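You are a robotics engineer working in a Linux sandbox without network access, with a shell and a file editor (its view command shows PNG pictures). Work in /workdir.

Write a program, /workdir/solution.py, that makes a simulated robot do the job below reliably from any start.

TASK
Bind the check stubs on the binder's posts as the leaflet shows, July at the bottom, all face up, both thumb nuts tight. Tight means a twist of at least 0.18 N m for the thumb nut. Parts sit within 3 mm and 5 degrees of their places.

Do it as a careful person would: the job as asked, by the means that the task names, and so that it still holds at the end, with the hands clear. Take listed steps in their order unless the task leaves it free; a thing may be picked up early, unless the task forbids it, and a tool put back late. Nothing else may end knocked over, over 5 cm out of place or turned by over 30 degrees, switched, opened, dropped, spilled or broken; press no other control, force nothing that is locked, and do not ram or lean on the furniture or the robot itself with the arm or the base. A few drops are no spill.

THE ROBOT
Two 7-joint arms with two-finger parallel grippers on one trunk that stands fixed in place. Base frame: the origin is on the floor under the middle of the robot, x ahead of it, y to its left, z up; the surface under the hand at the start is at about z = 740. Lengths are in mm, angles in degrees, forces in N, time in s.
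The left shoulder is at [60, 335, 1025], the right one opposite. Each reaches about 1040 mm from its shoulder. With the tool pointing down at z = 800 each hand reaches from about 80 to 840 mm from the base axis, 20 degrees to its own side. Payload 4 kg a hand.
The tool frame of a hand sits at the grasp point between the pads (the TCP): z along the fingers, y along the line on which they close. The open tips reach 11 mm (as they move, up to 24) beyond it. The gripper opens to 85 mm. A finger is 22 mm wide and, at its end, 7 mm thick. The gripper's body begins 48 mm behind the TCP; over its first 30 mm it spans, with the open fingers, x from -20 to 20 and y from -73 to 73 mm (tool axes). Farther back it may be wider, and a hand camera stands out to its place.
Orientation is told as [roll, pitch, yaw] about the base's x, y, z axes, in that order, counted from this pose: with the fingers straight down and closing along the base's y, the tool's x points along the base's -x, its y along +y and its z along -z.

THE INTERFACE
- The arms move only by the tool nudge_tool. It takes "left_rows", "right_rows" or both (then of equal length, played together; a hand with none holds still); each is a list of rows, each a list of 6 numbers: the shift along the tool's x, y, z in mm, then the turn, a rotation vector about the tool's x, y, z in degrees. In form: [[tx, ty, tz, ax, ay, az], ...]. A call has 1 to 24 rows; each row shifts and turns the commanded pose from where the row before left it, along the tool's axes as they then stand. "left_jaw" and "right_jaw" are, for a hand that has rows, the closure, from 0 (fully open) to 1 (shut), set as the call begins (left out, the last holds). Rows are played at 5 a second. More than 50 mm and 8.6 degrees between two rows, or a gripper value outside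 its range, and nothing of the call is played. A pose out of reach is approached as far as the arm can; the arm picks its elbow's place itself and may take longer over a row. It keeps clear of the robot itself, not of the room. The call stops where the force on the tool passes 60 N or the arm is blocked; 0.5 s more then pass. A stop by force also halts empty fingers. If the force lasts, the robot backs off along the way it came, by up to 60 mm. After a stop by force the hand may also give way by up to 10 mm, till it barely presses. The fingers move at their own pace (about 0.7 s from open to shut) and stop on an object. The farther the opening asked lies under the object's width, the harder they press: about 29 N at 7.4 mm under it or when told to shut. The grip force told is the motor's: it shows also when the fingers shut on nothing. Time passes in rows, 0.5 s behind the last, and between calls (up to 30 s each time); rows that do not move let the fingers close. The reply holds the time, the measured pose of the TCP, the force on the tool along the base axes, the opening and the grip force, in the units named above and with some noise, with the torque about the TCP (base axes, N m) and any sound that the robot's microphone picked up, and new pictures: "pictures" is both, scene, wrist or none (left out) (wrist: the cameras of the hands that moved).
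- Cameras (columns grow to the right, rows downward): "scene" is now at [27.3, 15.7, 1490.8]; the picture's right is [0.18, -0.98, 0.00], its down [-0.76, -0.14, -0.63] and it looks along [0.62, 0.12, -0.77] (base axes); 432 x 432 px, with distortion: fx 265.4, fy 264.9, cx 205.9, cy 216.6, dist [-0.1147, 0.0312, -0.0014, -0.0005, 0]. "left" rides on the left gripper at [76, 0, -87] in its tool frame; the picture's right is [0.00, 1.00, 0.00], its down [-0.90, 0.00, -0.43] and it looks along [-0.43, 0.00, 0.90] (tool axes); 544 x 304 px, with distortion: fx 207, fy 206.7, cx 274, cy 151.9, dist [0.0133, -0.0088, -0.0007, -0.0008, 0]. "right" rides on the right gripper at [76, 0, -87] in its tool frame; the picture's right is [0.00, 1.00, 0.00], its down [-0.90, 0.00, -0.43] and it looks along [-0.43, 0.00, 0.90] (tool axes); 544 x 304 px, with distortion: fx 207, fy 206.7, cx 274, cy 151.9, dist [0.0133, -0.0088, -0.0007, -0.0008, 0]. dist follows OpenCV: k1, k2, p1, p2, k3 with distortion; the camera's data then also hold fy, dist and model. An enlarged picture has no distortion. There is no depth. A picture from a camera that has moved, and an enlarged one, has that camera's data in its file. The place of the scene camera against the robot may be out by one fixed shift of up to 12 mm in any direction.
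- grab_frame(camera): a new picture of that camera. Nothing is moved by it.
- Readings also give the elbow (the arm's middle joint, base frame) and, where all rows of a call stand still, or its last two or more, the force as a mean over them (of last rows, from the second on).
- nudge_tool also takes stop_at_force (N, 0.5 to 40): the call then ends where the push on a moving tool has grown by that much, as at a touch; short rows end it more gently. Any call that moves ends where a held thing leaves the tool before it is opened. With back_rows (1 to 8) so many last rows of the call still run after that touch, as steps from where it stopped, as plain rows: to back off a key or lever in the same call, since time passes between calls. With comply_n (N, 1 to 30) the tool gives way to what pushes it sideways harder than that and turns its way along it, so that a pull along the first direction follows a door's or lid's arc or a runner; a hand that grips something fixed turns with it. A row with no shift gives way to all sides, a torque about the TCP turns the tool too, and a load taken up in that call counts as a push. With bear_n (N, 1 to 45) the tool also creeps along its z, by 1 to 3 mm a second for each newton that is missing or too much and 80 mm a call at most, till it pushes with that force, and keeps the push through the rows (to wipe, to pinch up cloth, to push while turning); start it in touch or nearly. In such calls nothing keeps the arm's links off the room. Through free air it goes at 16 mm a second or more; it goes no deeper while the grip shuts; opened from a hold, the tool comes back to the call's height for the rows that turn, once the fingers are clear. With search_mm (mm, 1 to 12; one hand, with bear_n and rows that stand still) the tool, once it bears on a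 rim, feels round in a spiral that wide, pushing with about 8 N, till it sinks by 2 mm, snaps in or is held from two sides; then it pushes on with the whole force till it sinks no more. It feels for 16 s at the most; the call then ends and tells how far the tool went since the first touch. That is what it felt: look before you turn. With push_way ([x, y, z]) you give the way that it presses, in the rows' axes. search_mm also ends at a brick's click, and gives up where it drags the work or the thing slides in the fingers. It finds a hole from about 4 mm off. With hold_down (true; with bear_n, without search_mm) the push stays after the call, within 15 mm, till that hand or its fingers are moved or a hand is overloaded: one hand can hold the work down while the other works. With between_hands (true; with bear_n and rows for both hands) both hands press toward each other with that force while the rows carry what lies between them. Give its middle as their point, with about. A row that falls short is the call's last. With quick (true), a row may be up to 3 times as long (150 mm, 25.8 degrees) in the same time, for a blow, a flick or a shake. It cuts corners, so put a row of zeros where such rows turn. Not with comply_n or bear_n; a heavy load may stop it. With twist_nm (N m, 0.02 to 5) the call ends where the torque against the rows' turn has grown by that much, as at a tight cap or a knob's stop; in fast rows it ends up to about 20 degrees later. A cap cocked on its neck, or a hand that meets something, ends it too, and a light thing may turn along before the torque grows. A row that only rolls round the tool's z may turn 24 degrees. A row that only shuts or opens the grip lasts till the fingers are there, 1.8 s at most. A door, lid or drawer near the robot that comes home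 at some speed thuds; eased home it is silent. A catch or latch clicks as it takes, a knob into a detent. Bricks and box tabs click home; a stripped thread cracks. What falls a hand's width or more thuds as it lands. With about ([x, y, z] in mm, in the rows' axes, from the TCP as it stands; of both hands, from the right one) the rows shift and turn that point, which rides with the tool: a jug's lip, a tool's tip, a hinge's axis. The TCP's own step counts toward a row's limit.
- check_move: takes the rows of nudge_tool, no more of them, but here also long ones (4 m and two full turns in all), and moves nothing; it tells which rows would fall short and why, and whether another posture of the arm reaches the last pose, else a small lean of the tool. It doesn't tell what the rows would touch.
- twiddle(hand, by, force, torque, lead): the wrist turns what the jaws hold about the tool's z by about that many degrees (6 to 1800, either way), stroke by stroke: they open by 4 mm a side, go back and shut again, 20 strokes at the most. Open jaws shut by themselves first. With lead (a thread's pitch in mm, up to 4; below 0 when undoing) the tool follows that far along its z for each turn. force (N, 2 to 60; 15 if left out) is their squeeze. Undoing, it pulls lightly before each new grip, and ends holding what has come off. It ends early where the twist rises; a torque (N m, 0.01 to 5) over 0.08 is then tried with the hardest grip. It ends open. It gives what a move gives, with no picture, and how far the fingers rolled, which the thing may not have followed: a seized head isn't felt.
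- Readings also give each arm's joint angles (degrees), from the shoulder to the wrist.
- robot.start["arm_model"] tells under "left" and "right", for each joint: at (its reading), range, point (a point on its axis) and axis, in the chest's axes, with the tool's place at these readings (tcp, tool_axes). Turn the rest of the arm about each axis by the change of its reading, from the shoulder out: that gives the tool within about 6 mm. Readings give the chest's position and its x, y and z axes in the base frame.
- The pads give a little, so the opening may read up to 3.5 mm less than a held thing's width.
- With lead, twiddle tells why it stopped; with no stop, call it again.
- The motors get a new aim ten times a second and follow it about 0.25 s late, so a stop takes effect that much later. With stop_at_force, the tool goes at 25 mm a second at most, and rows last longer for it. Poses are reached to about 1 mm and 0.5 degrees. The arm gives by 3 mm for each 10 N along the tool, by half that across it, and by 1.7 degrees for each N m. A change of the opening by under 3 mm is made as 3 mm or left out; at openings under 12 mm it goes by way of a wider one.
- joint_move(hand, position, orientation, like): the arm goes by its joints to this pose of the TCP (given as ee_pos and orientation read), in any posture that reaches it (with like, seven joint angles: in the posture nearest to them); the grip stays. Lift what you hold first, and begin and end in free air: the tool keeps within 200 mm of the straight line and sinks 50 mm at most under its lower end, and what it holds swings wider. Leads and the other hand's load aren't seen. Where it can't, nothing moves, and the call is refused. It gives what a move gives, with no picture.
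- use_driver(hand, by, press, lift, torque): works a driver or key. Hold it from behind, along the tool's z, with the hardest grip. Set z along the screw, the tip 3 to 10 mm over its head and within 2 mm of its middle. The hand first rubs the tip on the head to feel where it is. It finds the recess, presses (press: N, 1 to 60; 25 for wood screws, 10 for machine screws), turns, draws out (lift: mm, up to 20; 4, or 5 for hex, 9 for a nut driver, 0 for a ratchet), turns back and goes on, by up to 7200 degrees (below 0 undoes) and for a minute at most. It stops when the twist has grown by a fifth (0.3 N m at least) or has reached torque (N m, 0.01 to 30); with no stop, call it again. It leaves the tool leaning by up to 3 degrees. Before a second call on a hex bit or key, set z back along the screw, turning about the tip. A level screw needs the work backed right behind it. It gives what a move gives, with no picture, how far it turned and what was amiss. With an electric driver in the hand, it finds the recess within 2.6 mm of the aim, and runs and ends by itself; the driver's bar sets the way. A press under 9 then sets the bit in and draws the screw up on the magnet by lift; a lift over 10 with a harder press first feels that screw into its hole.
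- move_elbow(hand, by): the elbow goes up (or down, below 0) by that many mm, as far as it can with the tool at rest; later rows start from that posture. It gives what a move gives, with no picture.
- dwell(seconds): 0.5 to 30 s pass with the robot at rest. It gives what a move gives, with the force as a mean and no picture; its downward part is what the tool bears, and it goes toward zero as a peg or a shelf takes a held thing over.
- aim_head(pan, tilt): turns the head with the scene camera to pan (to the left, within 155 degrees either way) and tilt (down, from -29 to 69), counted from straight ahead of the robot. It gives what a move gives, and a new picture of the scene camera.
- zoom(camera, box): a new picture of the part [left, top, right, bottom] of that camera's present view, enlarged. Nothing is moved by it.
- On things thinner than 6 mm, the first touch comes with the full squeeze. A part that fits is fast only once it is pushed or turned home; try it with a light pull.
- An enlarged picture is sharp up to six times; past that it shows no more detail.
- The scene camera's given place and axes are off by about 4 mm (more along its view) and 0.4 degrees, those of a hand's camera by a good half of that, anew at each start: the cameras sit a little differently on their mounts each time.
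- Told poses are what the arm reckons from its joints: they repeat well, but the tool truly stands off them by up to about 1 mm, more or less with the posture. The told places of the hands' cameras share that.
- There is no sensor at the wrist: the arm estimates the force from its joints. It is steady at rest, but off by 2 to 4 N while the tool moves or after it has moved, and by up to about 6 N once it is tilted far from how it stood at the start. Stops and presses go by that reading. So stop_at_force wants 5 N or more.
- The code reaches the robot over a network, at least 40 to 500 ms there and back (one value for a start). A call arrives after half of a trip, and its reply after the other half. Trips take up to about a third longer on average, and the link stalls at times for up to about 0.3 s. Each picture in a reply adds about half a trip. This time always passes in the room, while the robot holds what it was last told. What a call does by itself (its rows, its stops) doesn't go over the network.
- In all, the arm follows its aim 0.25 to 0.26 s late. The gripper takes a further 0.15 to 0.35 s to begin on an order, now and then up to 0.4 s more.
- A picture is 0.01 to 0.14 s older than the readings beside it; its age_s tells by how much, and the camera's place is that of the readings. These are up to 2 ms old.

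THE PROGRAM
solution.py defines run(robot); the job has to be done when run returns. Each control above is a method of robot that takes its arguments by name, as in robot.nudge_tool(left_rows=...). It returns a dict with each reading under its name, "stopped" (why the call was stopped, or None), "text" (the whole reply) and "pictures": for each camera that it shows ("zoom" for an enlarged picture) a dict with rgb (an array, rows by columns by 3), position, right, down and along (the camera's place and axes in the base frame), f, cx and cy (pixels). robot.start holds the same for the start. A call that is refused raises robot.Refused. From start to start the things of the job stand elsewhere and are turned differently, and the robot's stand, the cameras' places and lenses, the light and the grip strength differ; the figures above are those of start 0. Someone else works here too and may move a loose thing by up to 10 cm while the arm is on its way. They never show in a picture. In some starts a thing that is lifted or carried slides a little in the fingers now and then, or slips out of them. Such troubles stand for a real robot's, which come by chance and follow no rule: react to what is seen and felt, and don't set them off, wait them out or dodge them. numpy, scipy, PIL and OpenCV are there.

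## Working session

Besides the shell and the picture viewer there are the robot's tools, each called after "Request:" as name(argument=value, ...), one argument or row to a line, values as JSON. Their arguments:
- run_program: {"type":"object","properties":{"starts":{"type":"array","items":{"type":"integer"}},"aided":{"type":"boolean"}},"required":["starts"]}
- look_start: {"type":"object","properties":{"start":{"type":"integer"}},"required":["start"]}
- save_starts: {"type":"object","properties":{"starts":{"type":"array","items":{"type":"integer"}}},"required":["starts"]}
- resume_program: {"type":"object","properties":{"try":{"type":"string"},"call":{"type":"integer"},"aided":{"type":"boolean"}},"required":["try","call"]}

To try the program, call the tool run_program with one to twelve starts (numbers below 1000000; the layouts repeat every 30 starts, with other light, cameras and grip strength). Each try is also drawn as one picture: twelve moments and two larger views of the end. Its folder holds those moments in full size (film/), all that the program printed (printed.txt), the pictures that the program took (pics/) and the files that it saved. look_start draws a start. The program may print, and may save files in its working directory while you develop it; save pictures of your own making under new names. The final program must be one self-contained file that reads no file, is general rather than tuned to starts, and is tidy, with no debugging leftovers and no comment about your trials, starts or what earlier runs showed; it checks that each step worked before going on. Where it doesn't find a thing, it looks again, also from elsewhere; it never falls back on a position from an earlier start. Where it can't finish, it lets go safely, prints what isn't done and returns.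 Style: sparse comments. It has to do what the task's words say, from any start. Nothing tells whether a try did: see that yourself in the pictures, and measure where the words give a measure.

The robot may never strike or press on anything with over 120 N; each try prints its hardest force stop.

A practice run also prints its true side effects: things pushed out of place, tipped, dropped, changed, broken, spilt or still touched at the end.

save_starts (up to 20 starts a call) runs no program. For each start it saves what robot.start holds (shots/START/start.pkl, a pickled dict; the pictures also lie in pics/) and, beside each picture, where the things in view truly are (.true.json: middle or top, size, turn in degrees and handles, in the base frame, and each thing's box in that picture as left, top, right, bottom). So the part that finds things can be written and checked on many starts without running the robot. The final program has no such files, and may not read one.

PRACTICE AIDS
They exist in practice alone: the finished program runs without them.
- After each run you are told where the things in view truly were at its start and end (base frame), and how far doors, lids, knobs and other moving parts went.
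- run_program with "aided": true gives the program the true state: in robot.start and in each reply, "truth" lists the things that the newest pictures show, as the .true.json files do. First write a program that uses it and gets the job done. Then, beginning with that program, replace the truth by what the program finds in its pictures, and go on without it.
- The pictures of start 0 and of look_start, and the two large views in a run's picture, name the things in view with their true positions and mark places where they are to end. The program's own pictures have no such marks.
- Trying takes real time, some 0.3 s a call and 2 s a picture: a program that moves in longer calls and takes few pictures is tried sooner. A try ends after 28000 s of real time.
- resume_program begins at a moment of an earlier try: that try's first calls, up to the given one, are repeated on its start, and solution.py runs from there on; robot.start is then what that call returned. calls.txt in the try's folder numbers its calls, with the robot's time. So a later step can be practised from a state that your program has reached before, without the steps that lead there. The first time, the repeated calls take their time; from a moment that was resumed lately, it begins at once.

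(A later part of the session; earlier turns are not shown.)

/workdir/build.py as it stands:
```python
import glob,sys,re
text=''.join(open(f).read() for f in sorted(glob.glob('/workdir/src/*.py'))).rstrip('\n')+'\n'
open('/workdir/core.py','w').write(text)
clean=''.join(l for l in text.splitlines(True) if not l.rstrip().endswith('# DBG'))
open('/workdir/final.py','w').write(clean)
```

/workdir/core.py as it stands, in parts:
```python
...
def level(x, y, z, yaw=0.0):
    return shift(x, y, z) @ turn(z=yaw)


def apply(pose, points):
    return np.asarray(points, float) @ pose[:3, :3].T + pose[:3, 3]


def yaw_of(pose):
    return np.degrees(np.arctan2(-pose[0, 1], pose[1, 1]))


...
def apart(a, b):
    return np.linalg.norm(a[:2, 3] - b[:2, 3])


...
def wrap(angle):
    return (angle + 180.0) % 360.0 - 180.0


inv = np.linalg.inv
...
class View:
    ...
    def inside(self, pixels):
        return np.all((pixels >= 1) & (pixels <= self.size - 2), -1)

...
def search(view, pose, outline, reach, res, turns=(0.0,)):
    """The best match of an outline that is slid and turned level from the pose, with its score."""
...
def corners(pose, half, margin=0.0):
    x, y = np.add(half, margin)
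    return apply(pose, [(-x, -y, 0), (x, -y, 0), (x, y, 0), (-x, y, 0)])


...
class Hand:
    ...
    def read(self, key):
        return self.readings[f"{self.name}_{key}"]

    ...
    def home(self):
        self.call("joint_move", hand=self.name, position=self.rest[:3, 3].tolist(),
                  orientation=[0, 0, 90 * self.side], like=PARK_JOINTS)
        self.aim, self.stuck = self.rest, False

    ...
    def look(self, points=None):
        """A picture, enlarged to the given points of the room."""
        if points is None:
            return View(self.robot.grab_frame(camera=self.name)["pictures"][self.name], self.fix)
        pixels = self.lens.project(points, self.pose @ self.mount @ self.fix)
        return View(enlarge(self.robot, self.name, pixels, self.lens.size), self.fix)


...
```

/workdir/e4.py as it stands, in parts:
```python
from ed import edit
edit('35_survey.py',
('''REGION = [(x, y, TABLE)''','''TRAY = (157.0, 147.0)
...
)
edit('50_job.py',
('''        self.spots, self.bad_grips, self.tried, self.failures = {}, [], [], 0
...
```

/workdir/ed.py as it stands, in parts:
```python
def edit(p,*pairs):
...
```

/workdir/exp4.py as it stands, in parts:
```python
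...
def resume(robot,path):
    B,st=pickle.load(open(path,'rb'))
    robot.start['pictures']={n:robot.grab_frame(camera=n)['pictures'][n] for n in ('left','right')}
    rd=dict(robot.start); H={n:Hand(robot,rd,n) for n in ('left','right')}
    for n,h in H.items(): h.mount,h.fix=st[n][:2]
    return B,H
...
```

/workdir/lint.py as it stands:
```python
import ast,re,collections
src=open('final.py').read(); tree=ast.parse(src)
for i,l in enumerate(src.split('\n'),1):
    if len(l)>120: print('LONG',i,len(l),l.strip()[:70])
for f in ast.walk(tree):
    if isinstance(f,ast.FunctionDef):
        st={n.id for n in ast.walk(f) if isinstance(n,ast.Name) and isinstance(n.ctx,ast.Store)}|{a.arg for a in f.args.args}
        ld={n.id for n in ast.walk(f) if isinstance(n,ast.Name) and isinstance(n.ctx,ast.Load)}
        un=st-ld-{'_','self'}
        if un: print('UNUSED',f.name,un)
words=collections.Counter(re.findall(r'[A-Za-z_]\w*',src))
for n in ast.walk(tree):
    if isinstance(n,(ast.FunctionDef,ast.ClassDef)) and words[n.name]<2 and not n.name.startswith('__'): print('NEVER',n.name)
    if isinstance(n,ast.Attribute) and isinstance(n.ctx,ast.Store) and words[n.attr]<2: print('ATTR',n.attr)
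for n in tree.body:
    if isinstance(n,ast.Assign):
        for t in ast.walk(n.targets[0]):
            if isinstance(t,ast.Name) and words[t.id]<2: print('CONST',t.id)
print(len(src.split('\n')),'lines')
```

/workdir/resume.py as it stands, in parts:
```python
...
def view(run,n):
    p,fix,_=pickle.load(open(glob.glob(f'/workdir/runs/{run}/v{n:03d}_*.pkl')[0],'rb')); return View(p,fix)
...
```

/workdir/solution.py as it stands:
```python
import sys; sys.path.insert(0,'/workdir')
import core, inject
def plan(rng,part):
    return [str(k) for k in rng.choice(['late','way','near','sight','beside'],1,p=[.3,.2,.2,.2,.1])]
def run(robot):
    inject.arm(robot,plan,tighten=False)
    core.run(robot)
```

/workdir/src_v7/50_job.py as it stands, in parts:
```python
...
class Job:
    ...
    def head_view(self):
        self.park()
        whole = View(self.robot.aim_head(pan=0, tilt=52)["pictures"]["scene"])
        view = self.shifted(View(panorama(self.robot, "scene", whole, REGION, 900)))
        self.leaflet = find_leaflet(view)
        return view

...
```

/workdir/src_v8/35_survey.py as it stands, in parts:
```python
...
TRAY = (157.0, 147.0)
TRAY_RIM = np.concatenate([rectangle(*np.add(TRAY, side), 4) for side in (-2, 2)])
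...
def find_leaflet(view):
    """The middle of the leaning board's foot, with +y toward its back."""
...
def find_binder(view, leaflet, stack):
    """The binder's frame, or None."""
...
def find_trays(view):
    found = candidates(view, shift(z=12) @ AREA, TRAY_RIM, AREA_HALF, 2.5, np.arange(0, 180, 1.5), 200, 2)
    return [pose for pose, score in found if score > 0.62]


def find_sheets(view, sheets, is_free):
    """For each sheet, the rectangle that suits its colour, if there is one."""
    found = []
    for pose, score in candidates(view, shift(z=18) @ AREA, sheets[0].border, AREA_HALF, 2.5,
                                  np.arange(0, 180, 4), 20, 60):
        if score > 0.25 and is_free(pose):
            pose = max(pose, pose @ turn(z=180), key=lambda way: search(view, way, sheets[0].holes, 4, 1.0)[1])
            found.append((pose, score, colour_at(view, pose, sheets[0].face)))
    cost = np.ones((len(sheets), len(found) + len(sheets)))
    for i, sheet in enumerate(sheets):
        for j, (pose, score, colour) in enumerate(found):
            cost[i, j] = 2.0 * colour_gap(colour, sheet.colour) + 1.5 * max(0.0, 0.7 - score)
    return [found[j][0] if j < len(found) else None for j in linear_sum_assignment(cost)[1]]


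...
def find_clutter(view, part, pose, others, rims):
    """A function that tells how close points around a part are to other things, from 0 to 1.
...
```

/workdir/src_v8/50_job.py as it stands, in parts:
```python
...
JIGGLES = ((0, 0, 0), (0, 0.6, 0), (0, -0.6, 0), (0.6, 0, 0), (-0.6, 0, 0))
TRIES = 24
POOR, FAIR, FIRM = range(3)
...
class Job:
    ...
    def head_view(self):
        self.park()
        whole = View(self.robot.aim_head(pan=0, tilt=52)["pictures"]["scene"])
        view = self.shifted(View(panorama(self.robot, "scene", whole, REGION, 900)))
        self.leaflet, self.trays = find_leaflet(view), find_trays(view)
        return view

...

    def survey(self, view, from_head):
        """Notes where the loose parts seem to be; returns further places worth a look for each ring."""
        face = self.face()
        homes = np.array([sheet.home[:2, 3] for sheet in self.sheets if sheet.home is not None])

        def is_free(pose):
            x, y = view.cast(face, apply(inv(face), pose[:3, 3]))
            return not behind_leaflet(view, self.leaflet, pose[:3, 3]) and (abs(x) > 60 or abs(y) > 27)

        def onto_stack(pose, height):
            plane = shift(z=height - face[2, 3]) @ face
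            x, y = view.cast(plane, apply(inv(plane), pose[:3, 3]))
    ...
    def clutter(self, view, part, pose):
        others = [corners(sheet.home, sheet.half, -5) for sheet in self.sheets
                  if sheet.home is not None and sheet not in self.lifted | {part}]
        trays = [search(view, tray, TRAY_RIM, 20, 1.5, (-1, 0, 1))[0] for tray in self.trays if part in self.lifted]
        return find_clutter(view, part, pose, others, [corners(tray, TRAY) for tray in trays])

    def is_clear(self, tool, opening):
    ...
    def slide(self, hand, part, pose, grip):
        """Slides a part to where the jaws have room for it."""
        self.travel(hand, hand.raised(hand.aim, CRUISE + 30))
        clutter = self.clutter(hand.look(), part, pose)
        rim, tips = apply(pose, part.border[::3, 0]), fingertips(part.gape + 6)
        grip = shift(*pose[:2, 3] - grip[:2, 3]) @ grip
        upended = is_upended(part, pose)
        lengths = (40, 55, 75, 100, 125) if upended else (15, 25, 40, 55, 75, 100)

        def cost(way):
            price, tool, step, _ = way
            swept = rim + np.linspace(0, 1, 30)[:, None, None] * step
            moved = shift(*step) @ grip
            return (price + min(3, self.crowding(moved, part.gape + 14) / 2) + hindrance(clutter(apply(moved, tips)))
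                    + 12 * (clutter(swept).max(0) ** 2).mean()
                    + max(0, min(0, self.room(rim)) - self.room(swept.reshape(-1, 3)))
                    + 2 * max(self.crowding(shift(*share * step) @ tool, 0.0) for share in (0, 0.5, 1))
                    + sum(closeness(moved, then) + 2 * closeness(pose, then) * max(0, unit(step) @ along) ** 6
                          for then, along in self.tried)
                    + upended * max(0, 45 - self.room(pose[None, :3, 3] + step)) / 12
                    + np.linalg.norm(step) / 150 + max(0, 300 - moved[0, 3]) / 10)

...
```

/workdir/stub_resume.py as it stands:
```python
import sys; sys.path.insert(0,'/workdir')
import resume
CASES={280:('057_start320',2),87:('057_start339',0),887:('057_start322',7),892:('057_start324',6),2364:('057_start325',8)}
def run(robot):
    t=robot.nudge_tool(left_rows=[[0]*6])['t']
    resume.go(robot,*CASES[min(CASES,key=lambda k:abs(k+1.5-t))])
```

View /workdir/pics/a.png

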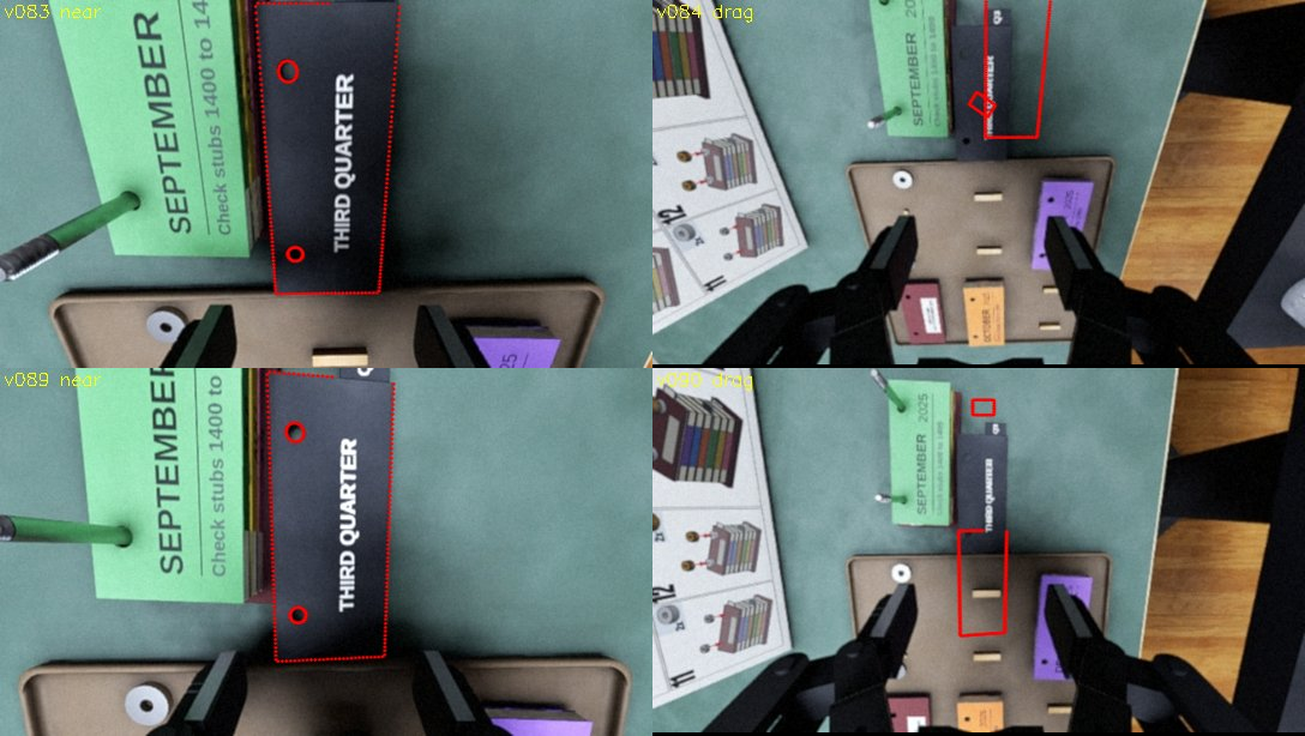

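```bash
cd /workdir && cat > e5.py <<'E'
from ed import edit
edit('35_survey.py',
('''def find_sheets(view, sheets, is_free):''','''def beyond_rim(tray, points):
    """How far points lie outside a tray's rim; less than 0 inside."""
    return (np.abs(apply(inv(tray), points)[..., :2]) - TRAY).max(-1)


def shove(tray, points, step):
    """How far a thing with these points would push a tray's rim along, from outside or inside."""
    before, after = beyond_rim(tray, points), beyond_rim(tray, points + step)
    return max((min(0, (side * before).min()) - (side * after).min() for side in (1, -1) if (side * before).min() > -8),
               default=0.0).clip(0) if True else 0


def find_sheets(view, sheets, is_free):'''),
(('''    return max((min(0, (side * before)''','''

def find_sheets('''),
'''    gaps = [((side * before).min(), (side * after).min()) for side in (1, -1)]
    return sum(max(0, min(0, now) - then) for now, then in gaps if now > -8)
'''),
)
edit('50_job.py',
('''        self.leaflet, self.trays = find_leaflet(view), find_trays(view)
''','''        self.leaflet = find_leaflet(view)
'''),
('''    def survey(self, view, from_head):
        """Notes where the loose parts seem to be; returns further places worth a look for each ring."""
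        face = self.face()
''','''    def follow_trays(self, view):
        """Finds the trays anew; the sheets' bars go along with a tray that has moved."""
        trays = find_trays(view)
        for old, new in product(self.trays, trays):
            spin = wrap(2 * (yaw_of(new) - yaw_of(old))) / 2
            for sheet in self.sheets if 8 < apart(old, new) < 150 else ():
                if sheet.home is not None and beyond_rim(old, sheet.home[:3, 3]) < 0:
                    sheet.home = level(*new[:3, 3], yaw_of(old) + spin) @ inv(old) @ sheet.home
        self.trays = trays

    def trays_in(self, view):
        return [search(view, tray, TRAY_RIM, 20, 1.5, (-1, 0, 1))[0] for tray in self.trays]

    def survey(self, view, from_head):
        """Notes where the loose parts seem to be; returns further places worth a look for each ring."""
        if from_head:
            self.follow_trays(view)
        face = self.face()
'''),
('''        trays = [search(view, tray, TRAY_RIM, 20, 1.5, (-1, 0, 1))[0] for tray in self.trays if part in self.lifted]
        return find_clutter(view, part, pose, others, [corners(tray, TRAY) for tray in trays])
''','''        rims = [corners(tray, TRAY) for tray in self.trays_in(view)] if part in self.lifted else []
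        return find_clutter(view, part, pose, others, rims)
'''),
('''        clutter = self.clutter(hand.look(), part, pose)
''','''        view = hand.look()
        clutter, trays = self.clutter(view, part, pose), self.trays_in(view)
'''),
('''                    + 12 * (clutter(swept).max(0) ** 2).mean()
''','''                    + 12 * (clutter(swept).max(0) ** 2).mean() + sum(shove(tray, rim, step) for tray in trays) / 8
'''),
('TRIES = 24','TRIES = 32'),
)
E
python3 e5.py && python3 build.py && python3 lint.py; sed -n '/^def find_trays/,/^def find_sheets/p' final.py
cat > t42.py <<'E'
import core,resume,mock,re,sys
from core import *
from tr import truth
run='064_start351'; L=open(f'runs/{run}/log.txt').read()
j=mock.job(351)
v=resume.view(run,int(re.search(r' survey .* v(\d+)',L)[1]))
j.leaflet=find_leaflet(v); j.binder=find_binder(v,j.leaflet,j.stack); j.survey(v,True)
print([np.round(s.home[:2,3]) for s in j.sheets]); print([np.round(t[:2,3]) for t in j.trays])
for n in (84,90): print([(np.round(t[:2,3]),round(yaw_of(t),1)) for t in j.trays_in(resume.view(run,n))])
rim=apply(level(561.8,40.6,746,-90),j.sheets[3].border[::3,0])
T=j.trays_in(resume.view(run,90))
for st in ((0,100,0),(0,15,0),(-40,0,0),(0,-40,0),(0,-100,0)): print(st,[round(shove(t,rim,np.array(st)),1) for t in T])
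for s in j.sheets[:3]: j.done.append(s)
j.survey(resume.view(run,94),True)
print([np.round(s.home[:2,3]) for s in j.sheets]); print([[np.round(p[:2,3]) for p in j.spots[s]] for s in j.sheets[3:]])
E
python3 t42.py
```

```text
UNUSED edges {'view', 'pose'}
UNUSED ways_to_lie {'view'}
1941 lines
def find_trays(view):
    found = candidates(view, shift(z=12) @ AREA, TRAY_RIM, AREA_HALF, 2.5, np.arange(0, 180, 1.5), 200, 2)
    return [pose for pose, score in found if score > 0.62]


def beyond_rim(tray, points):
    """How far points lie outside a tray's rim; less than 0 inside."""
    return (np.abs(apply(inv(tray), points)[..., :2]) - TRAY).max(-1)


def shove(tray, points, step):
    """How far a thing with these points would push a tray's rim along, from outside or inside."""
    before, after = beyond_rim(tray, points), beyond_rim(tray, points + step)
    gaps = [((side * before).min(), (side * after).min()) for side in (1, -1)]
    return sum(max(0, min(0, now) - then) for now, then in gaps if now > -8)


def find_sheets(view, sheets, is_free):
[array([ 585., -358.]), array([472., 350.]), array([ 472., -215.]), array([562., 192.]), array([568., 350.]), array([ 492., -370.]), array([475., 192.]), array([ 558., -200.]), array([655., 350.])]
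[array([555., 262.]), array([ 568., -275.])]
[(array([567., 261.]), np.float64(90.0)), (array([ 591., -293.]), np.float64(96.5))]
[(array([564., 260.]), np.float64(91.0)), (array([ 571., -253.]), np.float64(97.5))]
(0, 100, 0) [np.float64(100.0), 0]
(0, 15, 0) [np.float64(15.0), 0]
(-40, 0, 0) [np.float64(0.7), 0]
(0, -40, 0) [0, 0]
(0, -100, 0) [0, np.float64(28.7)]
[array([ 585., -358.]), array([480., 450.]), array([ 472., -215.]), array([570., 292.]), array([575., 450.]), array([ 492., -370.]), array([482., 292.]), array([ 558., -200.]), array([662., 450.])]
[[array([552., 134.]), array([ 767., -340.]), array([599., -78.])], [array([571., 446.])], [array([ 492., -371.])], [array([476., 290.])], [array([ 560., -208.]), array([647., 440.])], [array([658., 440.])]]
```

```bash
cd /workdir && awk '$2>492 && $2<496' runs/064_start351/calls.txt; echo; awk '$2>501 && $2<505' runs/064_start372/calls.txt; grep TROUBLE runs/064_start351/log.txt | sed -n 4p;  grep TROUBLE runs/064_start372/log.txt | sed -n 4p; sed -i "s/^CASES=.*/CASES={494:('064_start351',3),503:('064_start372',3)}/" stub_resume.py; cp stub_resume.py solution.py
```

```text
292 492.6 s nudge_tool
293 494.1 s nudge_tool
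294 494.3 s grab_frame
295 494.5 s grab_frame
296 495.9 s nudge_tool

263 501.6 s nudge_tool
264 503.4 s nudge_tool
265 503.7 s grab_frame
266 504.3 s grab_frame
 361.8 TROUBLE   TRUE [564.0 -29.0 760.0 -89.0 35]
 503.4 TROUBLE   TRUE [450.0 136.0 761.0 -179.0 48]
```

Request:
resume_program(
  try="064_start351",
  call=293,
  aided=true,
)

```text
start 351: the program ran to its end; ended at 749 s after 152 calls; force stops 0; side effects: stub sep was dropped, not set down; stub jul was dropped, not set down; picture: runs/065_start351/film.png
truly, at the start (base frame, mm): binder back middle [618.0, 6.0, 790.0], turned -92.0 degrees; july stub bundle middle [585.0, -354.0, 757.0], turned -80.0 degrees; august stub bundle middle [468.0, 343.0, 757.0], turned -89.0 degrees; september stub bundle middle [473.0, -214.0, 757.0], turned -84.0 degrees; third quarter divider middle [563.0, 184.0, 753.0], turned -86.0 degrees; october stub bundle middle [560.0, 344.0, 757.0], turned -88.0 degrees; november stub bundle middle [494.0, -366.0, 757.0], turned -83.0 degrees; december stub bundle middle [471.0, 189.0, 757.0], turned -92.0 degrees; fourth quarter divider middle [566.0, -207.0, 753.0], turned -80.0 degrees; binder cover middle [652.0, 346.0, 754.0], turned -89.0 degrees; post washer middle [652.0, 127.0, 747.0], turned -60.0 degrees; post washer middle [664.0, 250.0, 747.0], turned -58.0 degrees; thumb nut middle [697.0, -190.0, 751.0], turned 70.0 degrees; thumb nut middle [680.0, -240.0, 751.0], turned 85.0 degrees; left stub tray middle [561.0, 264.0, 746.0], turned -89.0 degrees; right stub tray middle [575.0, -280.0, 746.0], turned -82.0 degrees
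truly, at the end (base frame, mm): binder back middle [618.0, 6.0, 790.0], turned -92.0 degrees; july stub bundle middle [617.0, 6.0, 753.0], turned -92.0 degrees; august stub bundle middle [618.0, 6.0, 764.0], turned -92.0 degrees; september stub bundle middle [618.0, 6.0, 775.0], turned -92.0 degrees; third quarter divider middle [617.0, -1.0, 782.0], turned -92.0 degrees; october stub bundle middle [560.0, 344.0, 757.0], turned -88.0 degrees; november stub bundle middle [494.0, -366.0, 757.0], turned -83.0 degrees; december stub bundle middle [471.0, 189.0, 757.0], turned -92.0 degrees; fourth quarter divider middle [567.0, -207.0, 753.0], turned -79.0 degrees; binder cover middle [652.0, 346.0, 754.0], turned -89.0 degrees; thumb nut middle [697.0, -190.0, 751.0], turned 70.0 degrees; thumb nut middle [680.0, -240.0, 751.0], turned 85.0 degrees; right stub tray middle [575.0, -280.0, 746.0], turned -82.0 degrees; left stub tray middle [561.0, 264.0, 746.0], turned -89.0 degrees
Trying again: there was no room to take the third quarter divider
Trying again: there was no room to take the third quarter divider
Trying again: there was no room to take the third quarter divider
Trying again: there was no room to take the third quarter divider
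MOUNTED third quarter divider
```

Request:
resume_program(
  try="064_start372",
  call=264,
  aided=true,
)

```text
start 372: the program ran to its end; ended at 1225 s after 373 calls; force stops 0; side effects: stub jul was dropped, not set down; stub sep was dropped, not set down; stub aug was dropped, not set down; picture: runs/066_start372/film.png
truly, at the start (base frame, mm): binder back middle [481.0, 83.0, 790.0], turned 173.0 degrees; july stub bundle middle [467.0, -263.0, 757.0], turned -91.0 degrees; august stub bundle middle [367.0, 393.0, 757.0], turned -88.0 degrees; september stub bundle middle [383.0, -105.0, 757.0], turned -95.0 degrees; third quarter divider middle [465.0, 236.0, 753.0], turned -85.0 degrees; october stub bundle middle [459.0, 396.0, 757.0], turned -87.0 degrees; november stub bundle middle [375.0, -259.0, 757.0], turned -94.0 degrees; december stub bundle middle [373.0, 239.0, 757.0], turned -91.0 degrees; fourth quarter divider middle [475.0, -116.0, 753.0], turned -91.0 degrees; binder cover middle [551.0, 400.0, 754.0], turned -88.0 degrees; post washer middle [562.0, 326.0, 747.0], turned 84.0 degrees; post washer middle [586.0, 229.0, 747.0], turned 6.0 degrees; thumb nut middle [600.0, -164.0, 751.0], turned -34.0 degrees; thumb nut middle [561.0, -257.0, 751.0], turned -18.0 degrees; left stub tray middle [462.0, 316.0, 746.0], turned -88.0 degrees; right stub tray middle [471.0, -189.0, 746.0], turned -93.0 degrees
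truly, at the end (base frame, mm): binder back middle [481.0, 81.0, 790.0], turned 173.0 degrees; july stub bundle middle [480.0, 80.0, 753.0], turned 173.0 degrees; august stub bundle middle [481.0, 80.0, 764.0], turned 173.0 degrees; september stub bundle middle [481.0, 80.0, 775.0], turned 173.0 degrees; third quarter divider middle [475.0, 81.0, 782.0], turned 174.0 degrees; october stub bundle middle [459.0, 394.0, 757.0], turned -87.0 degrees; november stub bundle middle [375.0, -259.0, 757.0], turned -94.0 degrees; december stub bundle middle [373.0, 238.0, 757.0], turned -91.0 degrees; fourth quarter divider middle [475.0, -116.0, 753.0], turned -91.0 degrees; binder cover middle [551.0, 396.0, 754.0], turned -88.0 degrees; post washer middle [562.0, 323.0, 747.0], turned 83.0 degrees; post washer middle [584.0, 226.0, 747.0], turned 6.0 degrees; thumb nut middle [600.0, -164.0, 751.0], turned -34.0 degrees; thumb nut middle [561.0, -257.0, 751.0], turned -18.0 degrees; left stub tray middle [461.0, 314.0, 746.0], turned -88.0 degrees; right stub tray middle [471.0, -189.0, 746.0], turned -93.0 degrees
Trying again: there was no room to take the third quarter divider
Trying again: the third quarter divider slipped out
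Trying again: the third quarter divider slipped out
Trying again: there was no room to take the third quarter divider
Trying again: there was no room to take the third quarter divider
Trying again: the way to the third quarter divider is blocked
Trying again: the way to the third quarter divider is blocked
Trying again: there was no room to take the third quarter divider
Trying again: the third quarter divider slipped out
Trying again: the way to the third quarter divider is blocked
Trying again: there was no room to take the third quarter divider
Trying again: the way to the third quarter divider is blocked
Trying again: the way to the third quarter divider is blocked
Trying again: there was no room to take the third quarter divider
MOUNTED third quarter divider
```

```bash
cd /workdir && python3 build.py && python3 lint.py; cp -r src src_v9; cp final.py solution_v9.py; head -5 solution.py; ls runs | tail -3; diff solution_v7.py final.py
```

```text
UNUSED edges {'view', 'pose'}
UNUSED ways_to_lie {'view'}
1941 lines
import sys; sys.path.insert(0,'/workdir')
import resume
CASES={494:('064_start351',3),503:('064_start372',3)}
def run(robot):
    t=robot.nudge_tool(left_rows=[[0]*6])['t']
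064_start372
065_start351
066_start372
531a532,533
> TRAY = (157.0, 147.0)
> TRAY_RIM = np.concatenate([rectangle(*np.add(TRAY, side), 4) for side in (-2, 2)])
627a630,646
> def find_trays(view):
>     found = candidates(view, shift(z=12) @ AREA, TRAY_RIM, AREA_HALF, 2.5, np.arange(0, 180, 1.5), 200, 2)
>     return [pose for pose, score in found if score > 0.62]
> 
> 
> def beyond_rim(tray, points):
>     """How far points lie outside a tray's rim; less than 0 inside."""
>     return (np.abs(apply(inv(tray), points)[..., :2]) - TRAY).max(-1)
> 
> 
> def shove(tray, points, step):
>     """How far a thing with these points would push a tray's rim along, from outside or inside."""
>     before, after = beyond_rim(tray, points), beyond_rim(tray, points + step)
>     gaps = [((side * before).min(), (side * after).min()) for side in (1, -1)]
>     return sum(max(0, min(0, now) - then) for now, then in gaps if now > -8)
> 
> 
818c837
< def find_clutter(view, part, pose, others):
---
> def find_clutter(view, part, pose, others, rims):
821c840
<     It goes by the edges in the picture and by the corners of the things known to lie about."""
---
>     It goes by the edges in the picture and by the corners of the sheets and trays known to lie about."""
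829a849
>     cv2.polylines(taken, [np.int32((rim - middle)[:, :2] / res + half) for rim in rims], True, 1, int(7 / res))
1024c1044
< TRIES = 24
---
> TRIES = 32
1054c1074
<         self.spots, self.bad_grips, self.tried, self.failures = {}, [], [], 0
---
>         self.spots, self.trays, self.bad_grips, self.tried, self.failures = {}, [], [], [], 0
1122c1142,1145
<             stands.insert(0, (hand, level(*self.face()[:2, 3], 1010, 180) @ DOWN))
---
>             middle = self.face()[:2, 3]
>             stands.insert(0, (hand, level(*middle, 1010, 180) @ DOWN))
>             around = (hand.leaned(hand.upright(*middle, 940, winding) @ shift(120)) for winding in (45, 135, 225, 315))
>             stands += [(hand, stand) for stand in around if self.is_clear(stand, FULL)]
1127a1151,1163
>     def follow_trays(self, view):
>         """Finds the trays anew; the sheets' bars go along with a tray that has moved."""
>         trays = find_trays(view)
>         for old, new in product(self.trays, trays):
>             spin = wrap(2 * (yaw_of(new) - yaw_of(old))) / 2
>             for sheet in self.sheets if 8 < apart(old, new) < 150 else ():
>                 if sheet.home is not None and beyond_rim(old, sheet.home[:3, 3]) < 0:
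>                     sheet.home = level(*new[:3, 3], yaw_of(old) + spin) @ inv(old) @ sheet.home
>         self.trays = trays
> 
>     def trays_in(self, view):
>         return [search(view, tray, TRAY_RIM, 20, 1.5, (-1, 0, 1))[0] for tray in self.trays]
> 
1129a1166,1167
>         if from_head:
>             self.follow_trays(view)
1156c1194,1195
<                 spots = [pose for pose in find_slanted(view, sheet)[:2] if tilt_of(pose) > STEEP] + spots
---
>                 spots = [pose for pose in distinct(find_slanted(view, sheet))[:2]
>                          if tilt_of(pose) > STEEP or pose[2, 3] > TABLE + 45] + spots
1354,1355c1393,1396
<         return find_clutter(view, part, pose, [corners(sheet.home, sheet.half, -5) for sheet in self.sheets
<                                                if sheet.home is not None and sheet not in self.lifted | {part}])
---
>         others = [corners(sheet.home, sheet.half, -5) for sheet in self.sheets
>                   if sheet.home is not None and sheet not in self.lifted | {part}]
>         rims = [corners(tray, TRAY) for tray in self.trays_in(view)] if part in self.lifted else []
>         return find_clutter(view, part, pose, others, rims)
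1407c1448
<         cost = 0.3 + min(1.5, tilt_of(pose) / 8) + max(0, tilt_of(pose) - 45) / 5 + 4 * part.thin
---
>         cost = 0.3 + min(1.5, tilt_of(pose) / 8) + max(0, tilt_of(pose) - 45) / 5 + 1.2 * part.thin
1420c1461,1462
<                 cost = hindrance(clutter(apply(tool, fingertips(0.0)))) * np.clip((TABLE + 28 - height) / 14, 0, 1)
---
>                 run_up = np.concatenate([apply(tool, fingertips(0.0)) + way * frame[:3, 1] for way in (0, 7)])
>                 cost = hindrance(clutter(run_up)) * np.clip((TABLE + 28 - height) / 14, 0, 1)
1429c1471,1472
<         clutter = self.clutter(hand.look(), part, pose)
---
>         view = hand.look()
>         clutter, trays = self.clutter(view, part, pose), self.trays_in(view)
1440c1483
<                     + 12 * (clutter(swept).max(0) ** 2).mean()
---
>                     + 12 * (clutter(swept).max(0) ** 2).mean() + sum(shove(tray, rim, step) for tray in trays) / 8
1552c1595
<     def set_down(self, hand, part):
---
>     def set_down(self, hand, part, at_home=False):
1556c1599
<         for other in self.sheets:
---
>         for other in [part] if at_home else self.sheets:
1588a1632,1644
>     def put_back_strays(self, part):
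>         """Takes sheets that were knocked off their bars back to them, since one may lie on the part."""
>         self.survey(self.head_view(), True)
>         for sheet in self.sheets:
>             if sheet is part or sheet in self.done or sheet.home is None or not self.spots[sheet]:
>                 continue
>             if all(apart(spot, sheet.home) > 45 for spot in self.spots[sheet]):
>                 self.failures = 0
>                 with suppress(Trouble):
>                     self.set_down(self.fetch(sheet)[0], sheet, at_home=True)
>                     self.lifted.discard(sheet)
>                 self.let_go(sheet)
> 
1739c1795
<         for _ in range(TRIES):
---
>         for attempt in range(TRIES):
1750c1806,1808
<                 if searches == 2:
---
>                     if part in self.sheets and searches < 3 and (isinstance(trouble, Missing) or attempt % 4 == 2):
>                         self.put_back_strays(part)
>                 if searches == 3:
```

```bash
cd /workdir && ls && cmp final.py solution_v9.py && cp final.py solution.py && wc solution.py && python3 -m py_compile solution.py && echo ok
```

```text
__pycache__
build.py
clut.pkl
core.py
core_old.py
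dbg.py
dev.py
e1.py
e2.py
e3.py
e4.py
e5.py
ed.py
exp1.py
exp10.py
exp11.py
exp2.py
exp3.py
exp4.py
exp5.py
exp6.py
exp7.py
exp8.py
exp9.py
final.py
inject.py
lg.py
lint.py
lv.py
m.py
m1.py
mock.py
mont.py
nutdata.pkl
nutsides.pkl
pics
resume.py
rings_core.pkl
rings_core_old.pkl
rs.py
runs
seat2.pkl
seated.pkl
sh.py
shots
solution.py
solution_v4.py
solution_v5.py
solution_v7.py
solution_v9.py
src
src_v1
src_v2
src_v3
src_v4
src_v5
src_v5a
src_v6
src_v7
src_v8
src_v9
start0
stub_hang.py
stub_inject.py
stub_plain.py
stub_resume.py
t1.py
t10.py
t11.py
t12.py
t13.py
t14.py
t15.py
t16.py
t17.py
t18.py
t19.py
t2.py
t20.py
t21.py
t22.py
t23.py
t24.py
t3.py
t30.py
t31.py
t32.py
t33.py
t34.py
t35.py
t36.py
t37.py
t38.py
t39.py
t4.py
t40.py
t41.py
t42.py
t5.py
t50.py
t51.py
t52.py
t53.py
t6.py
t7.py
t8.py
t9.py
tr.py
viz.py
 1940 11603 93502 solution.py
ok
```

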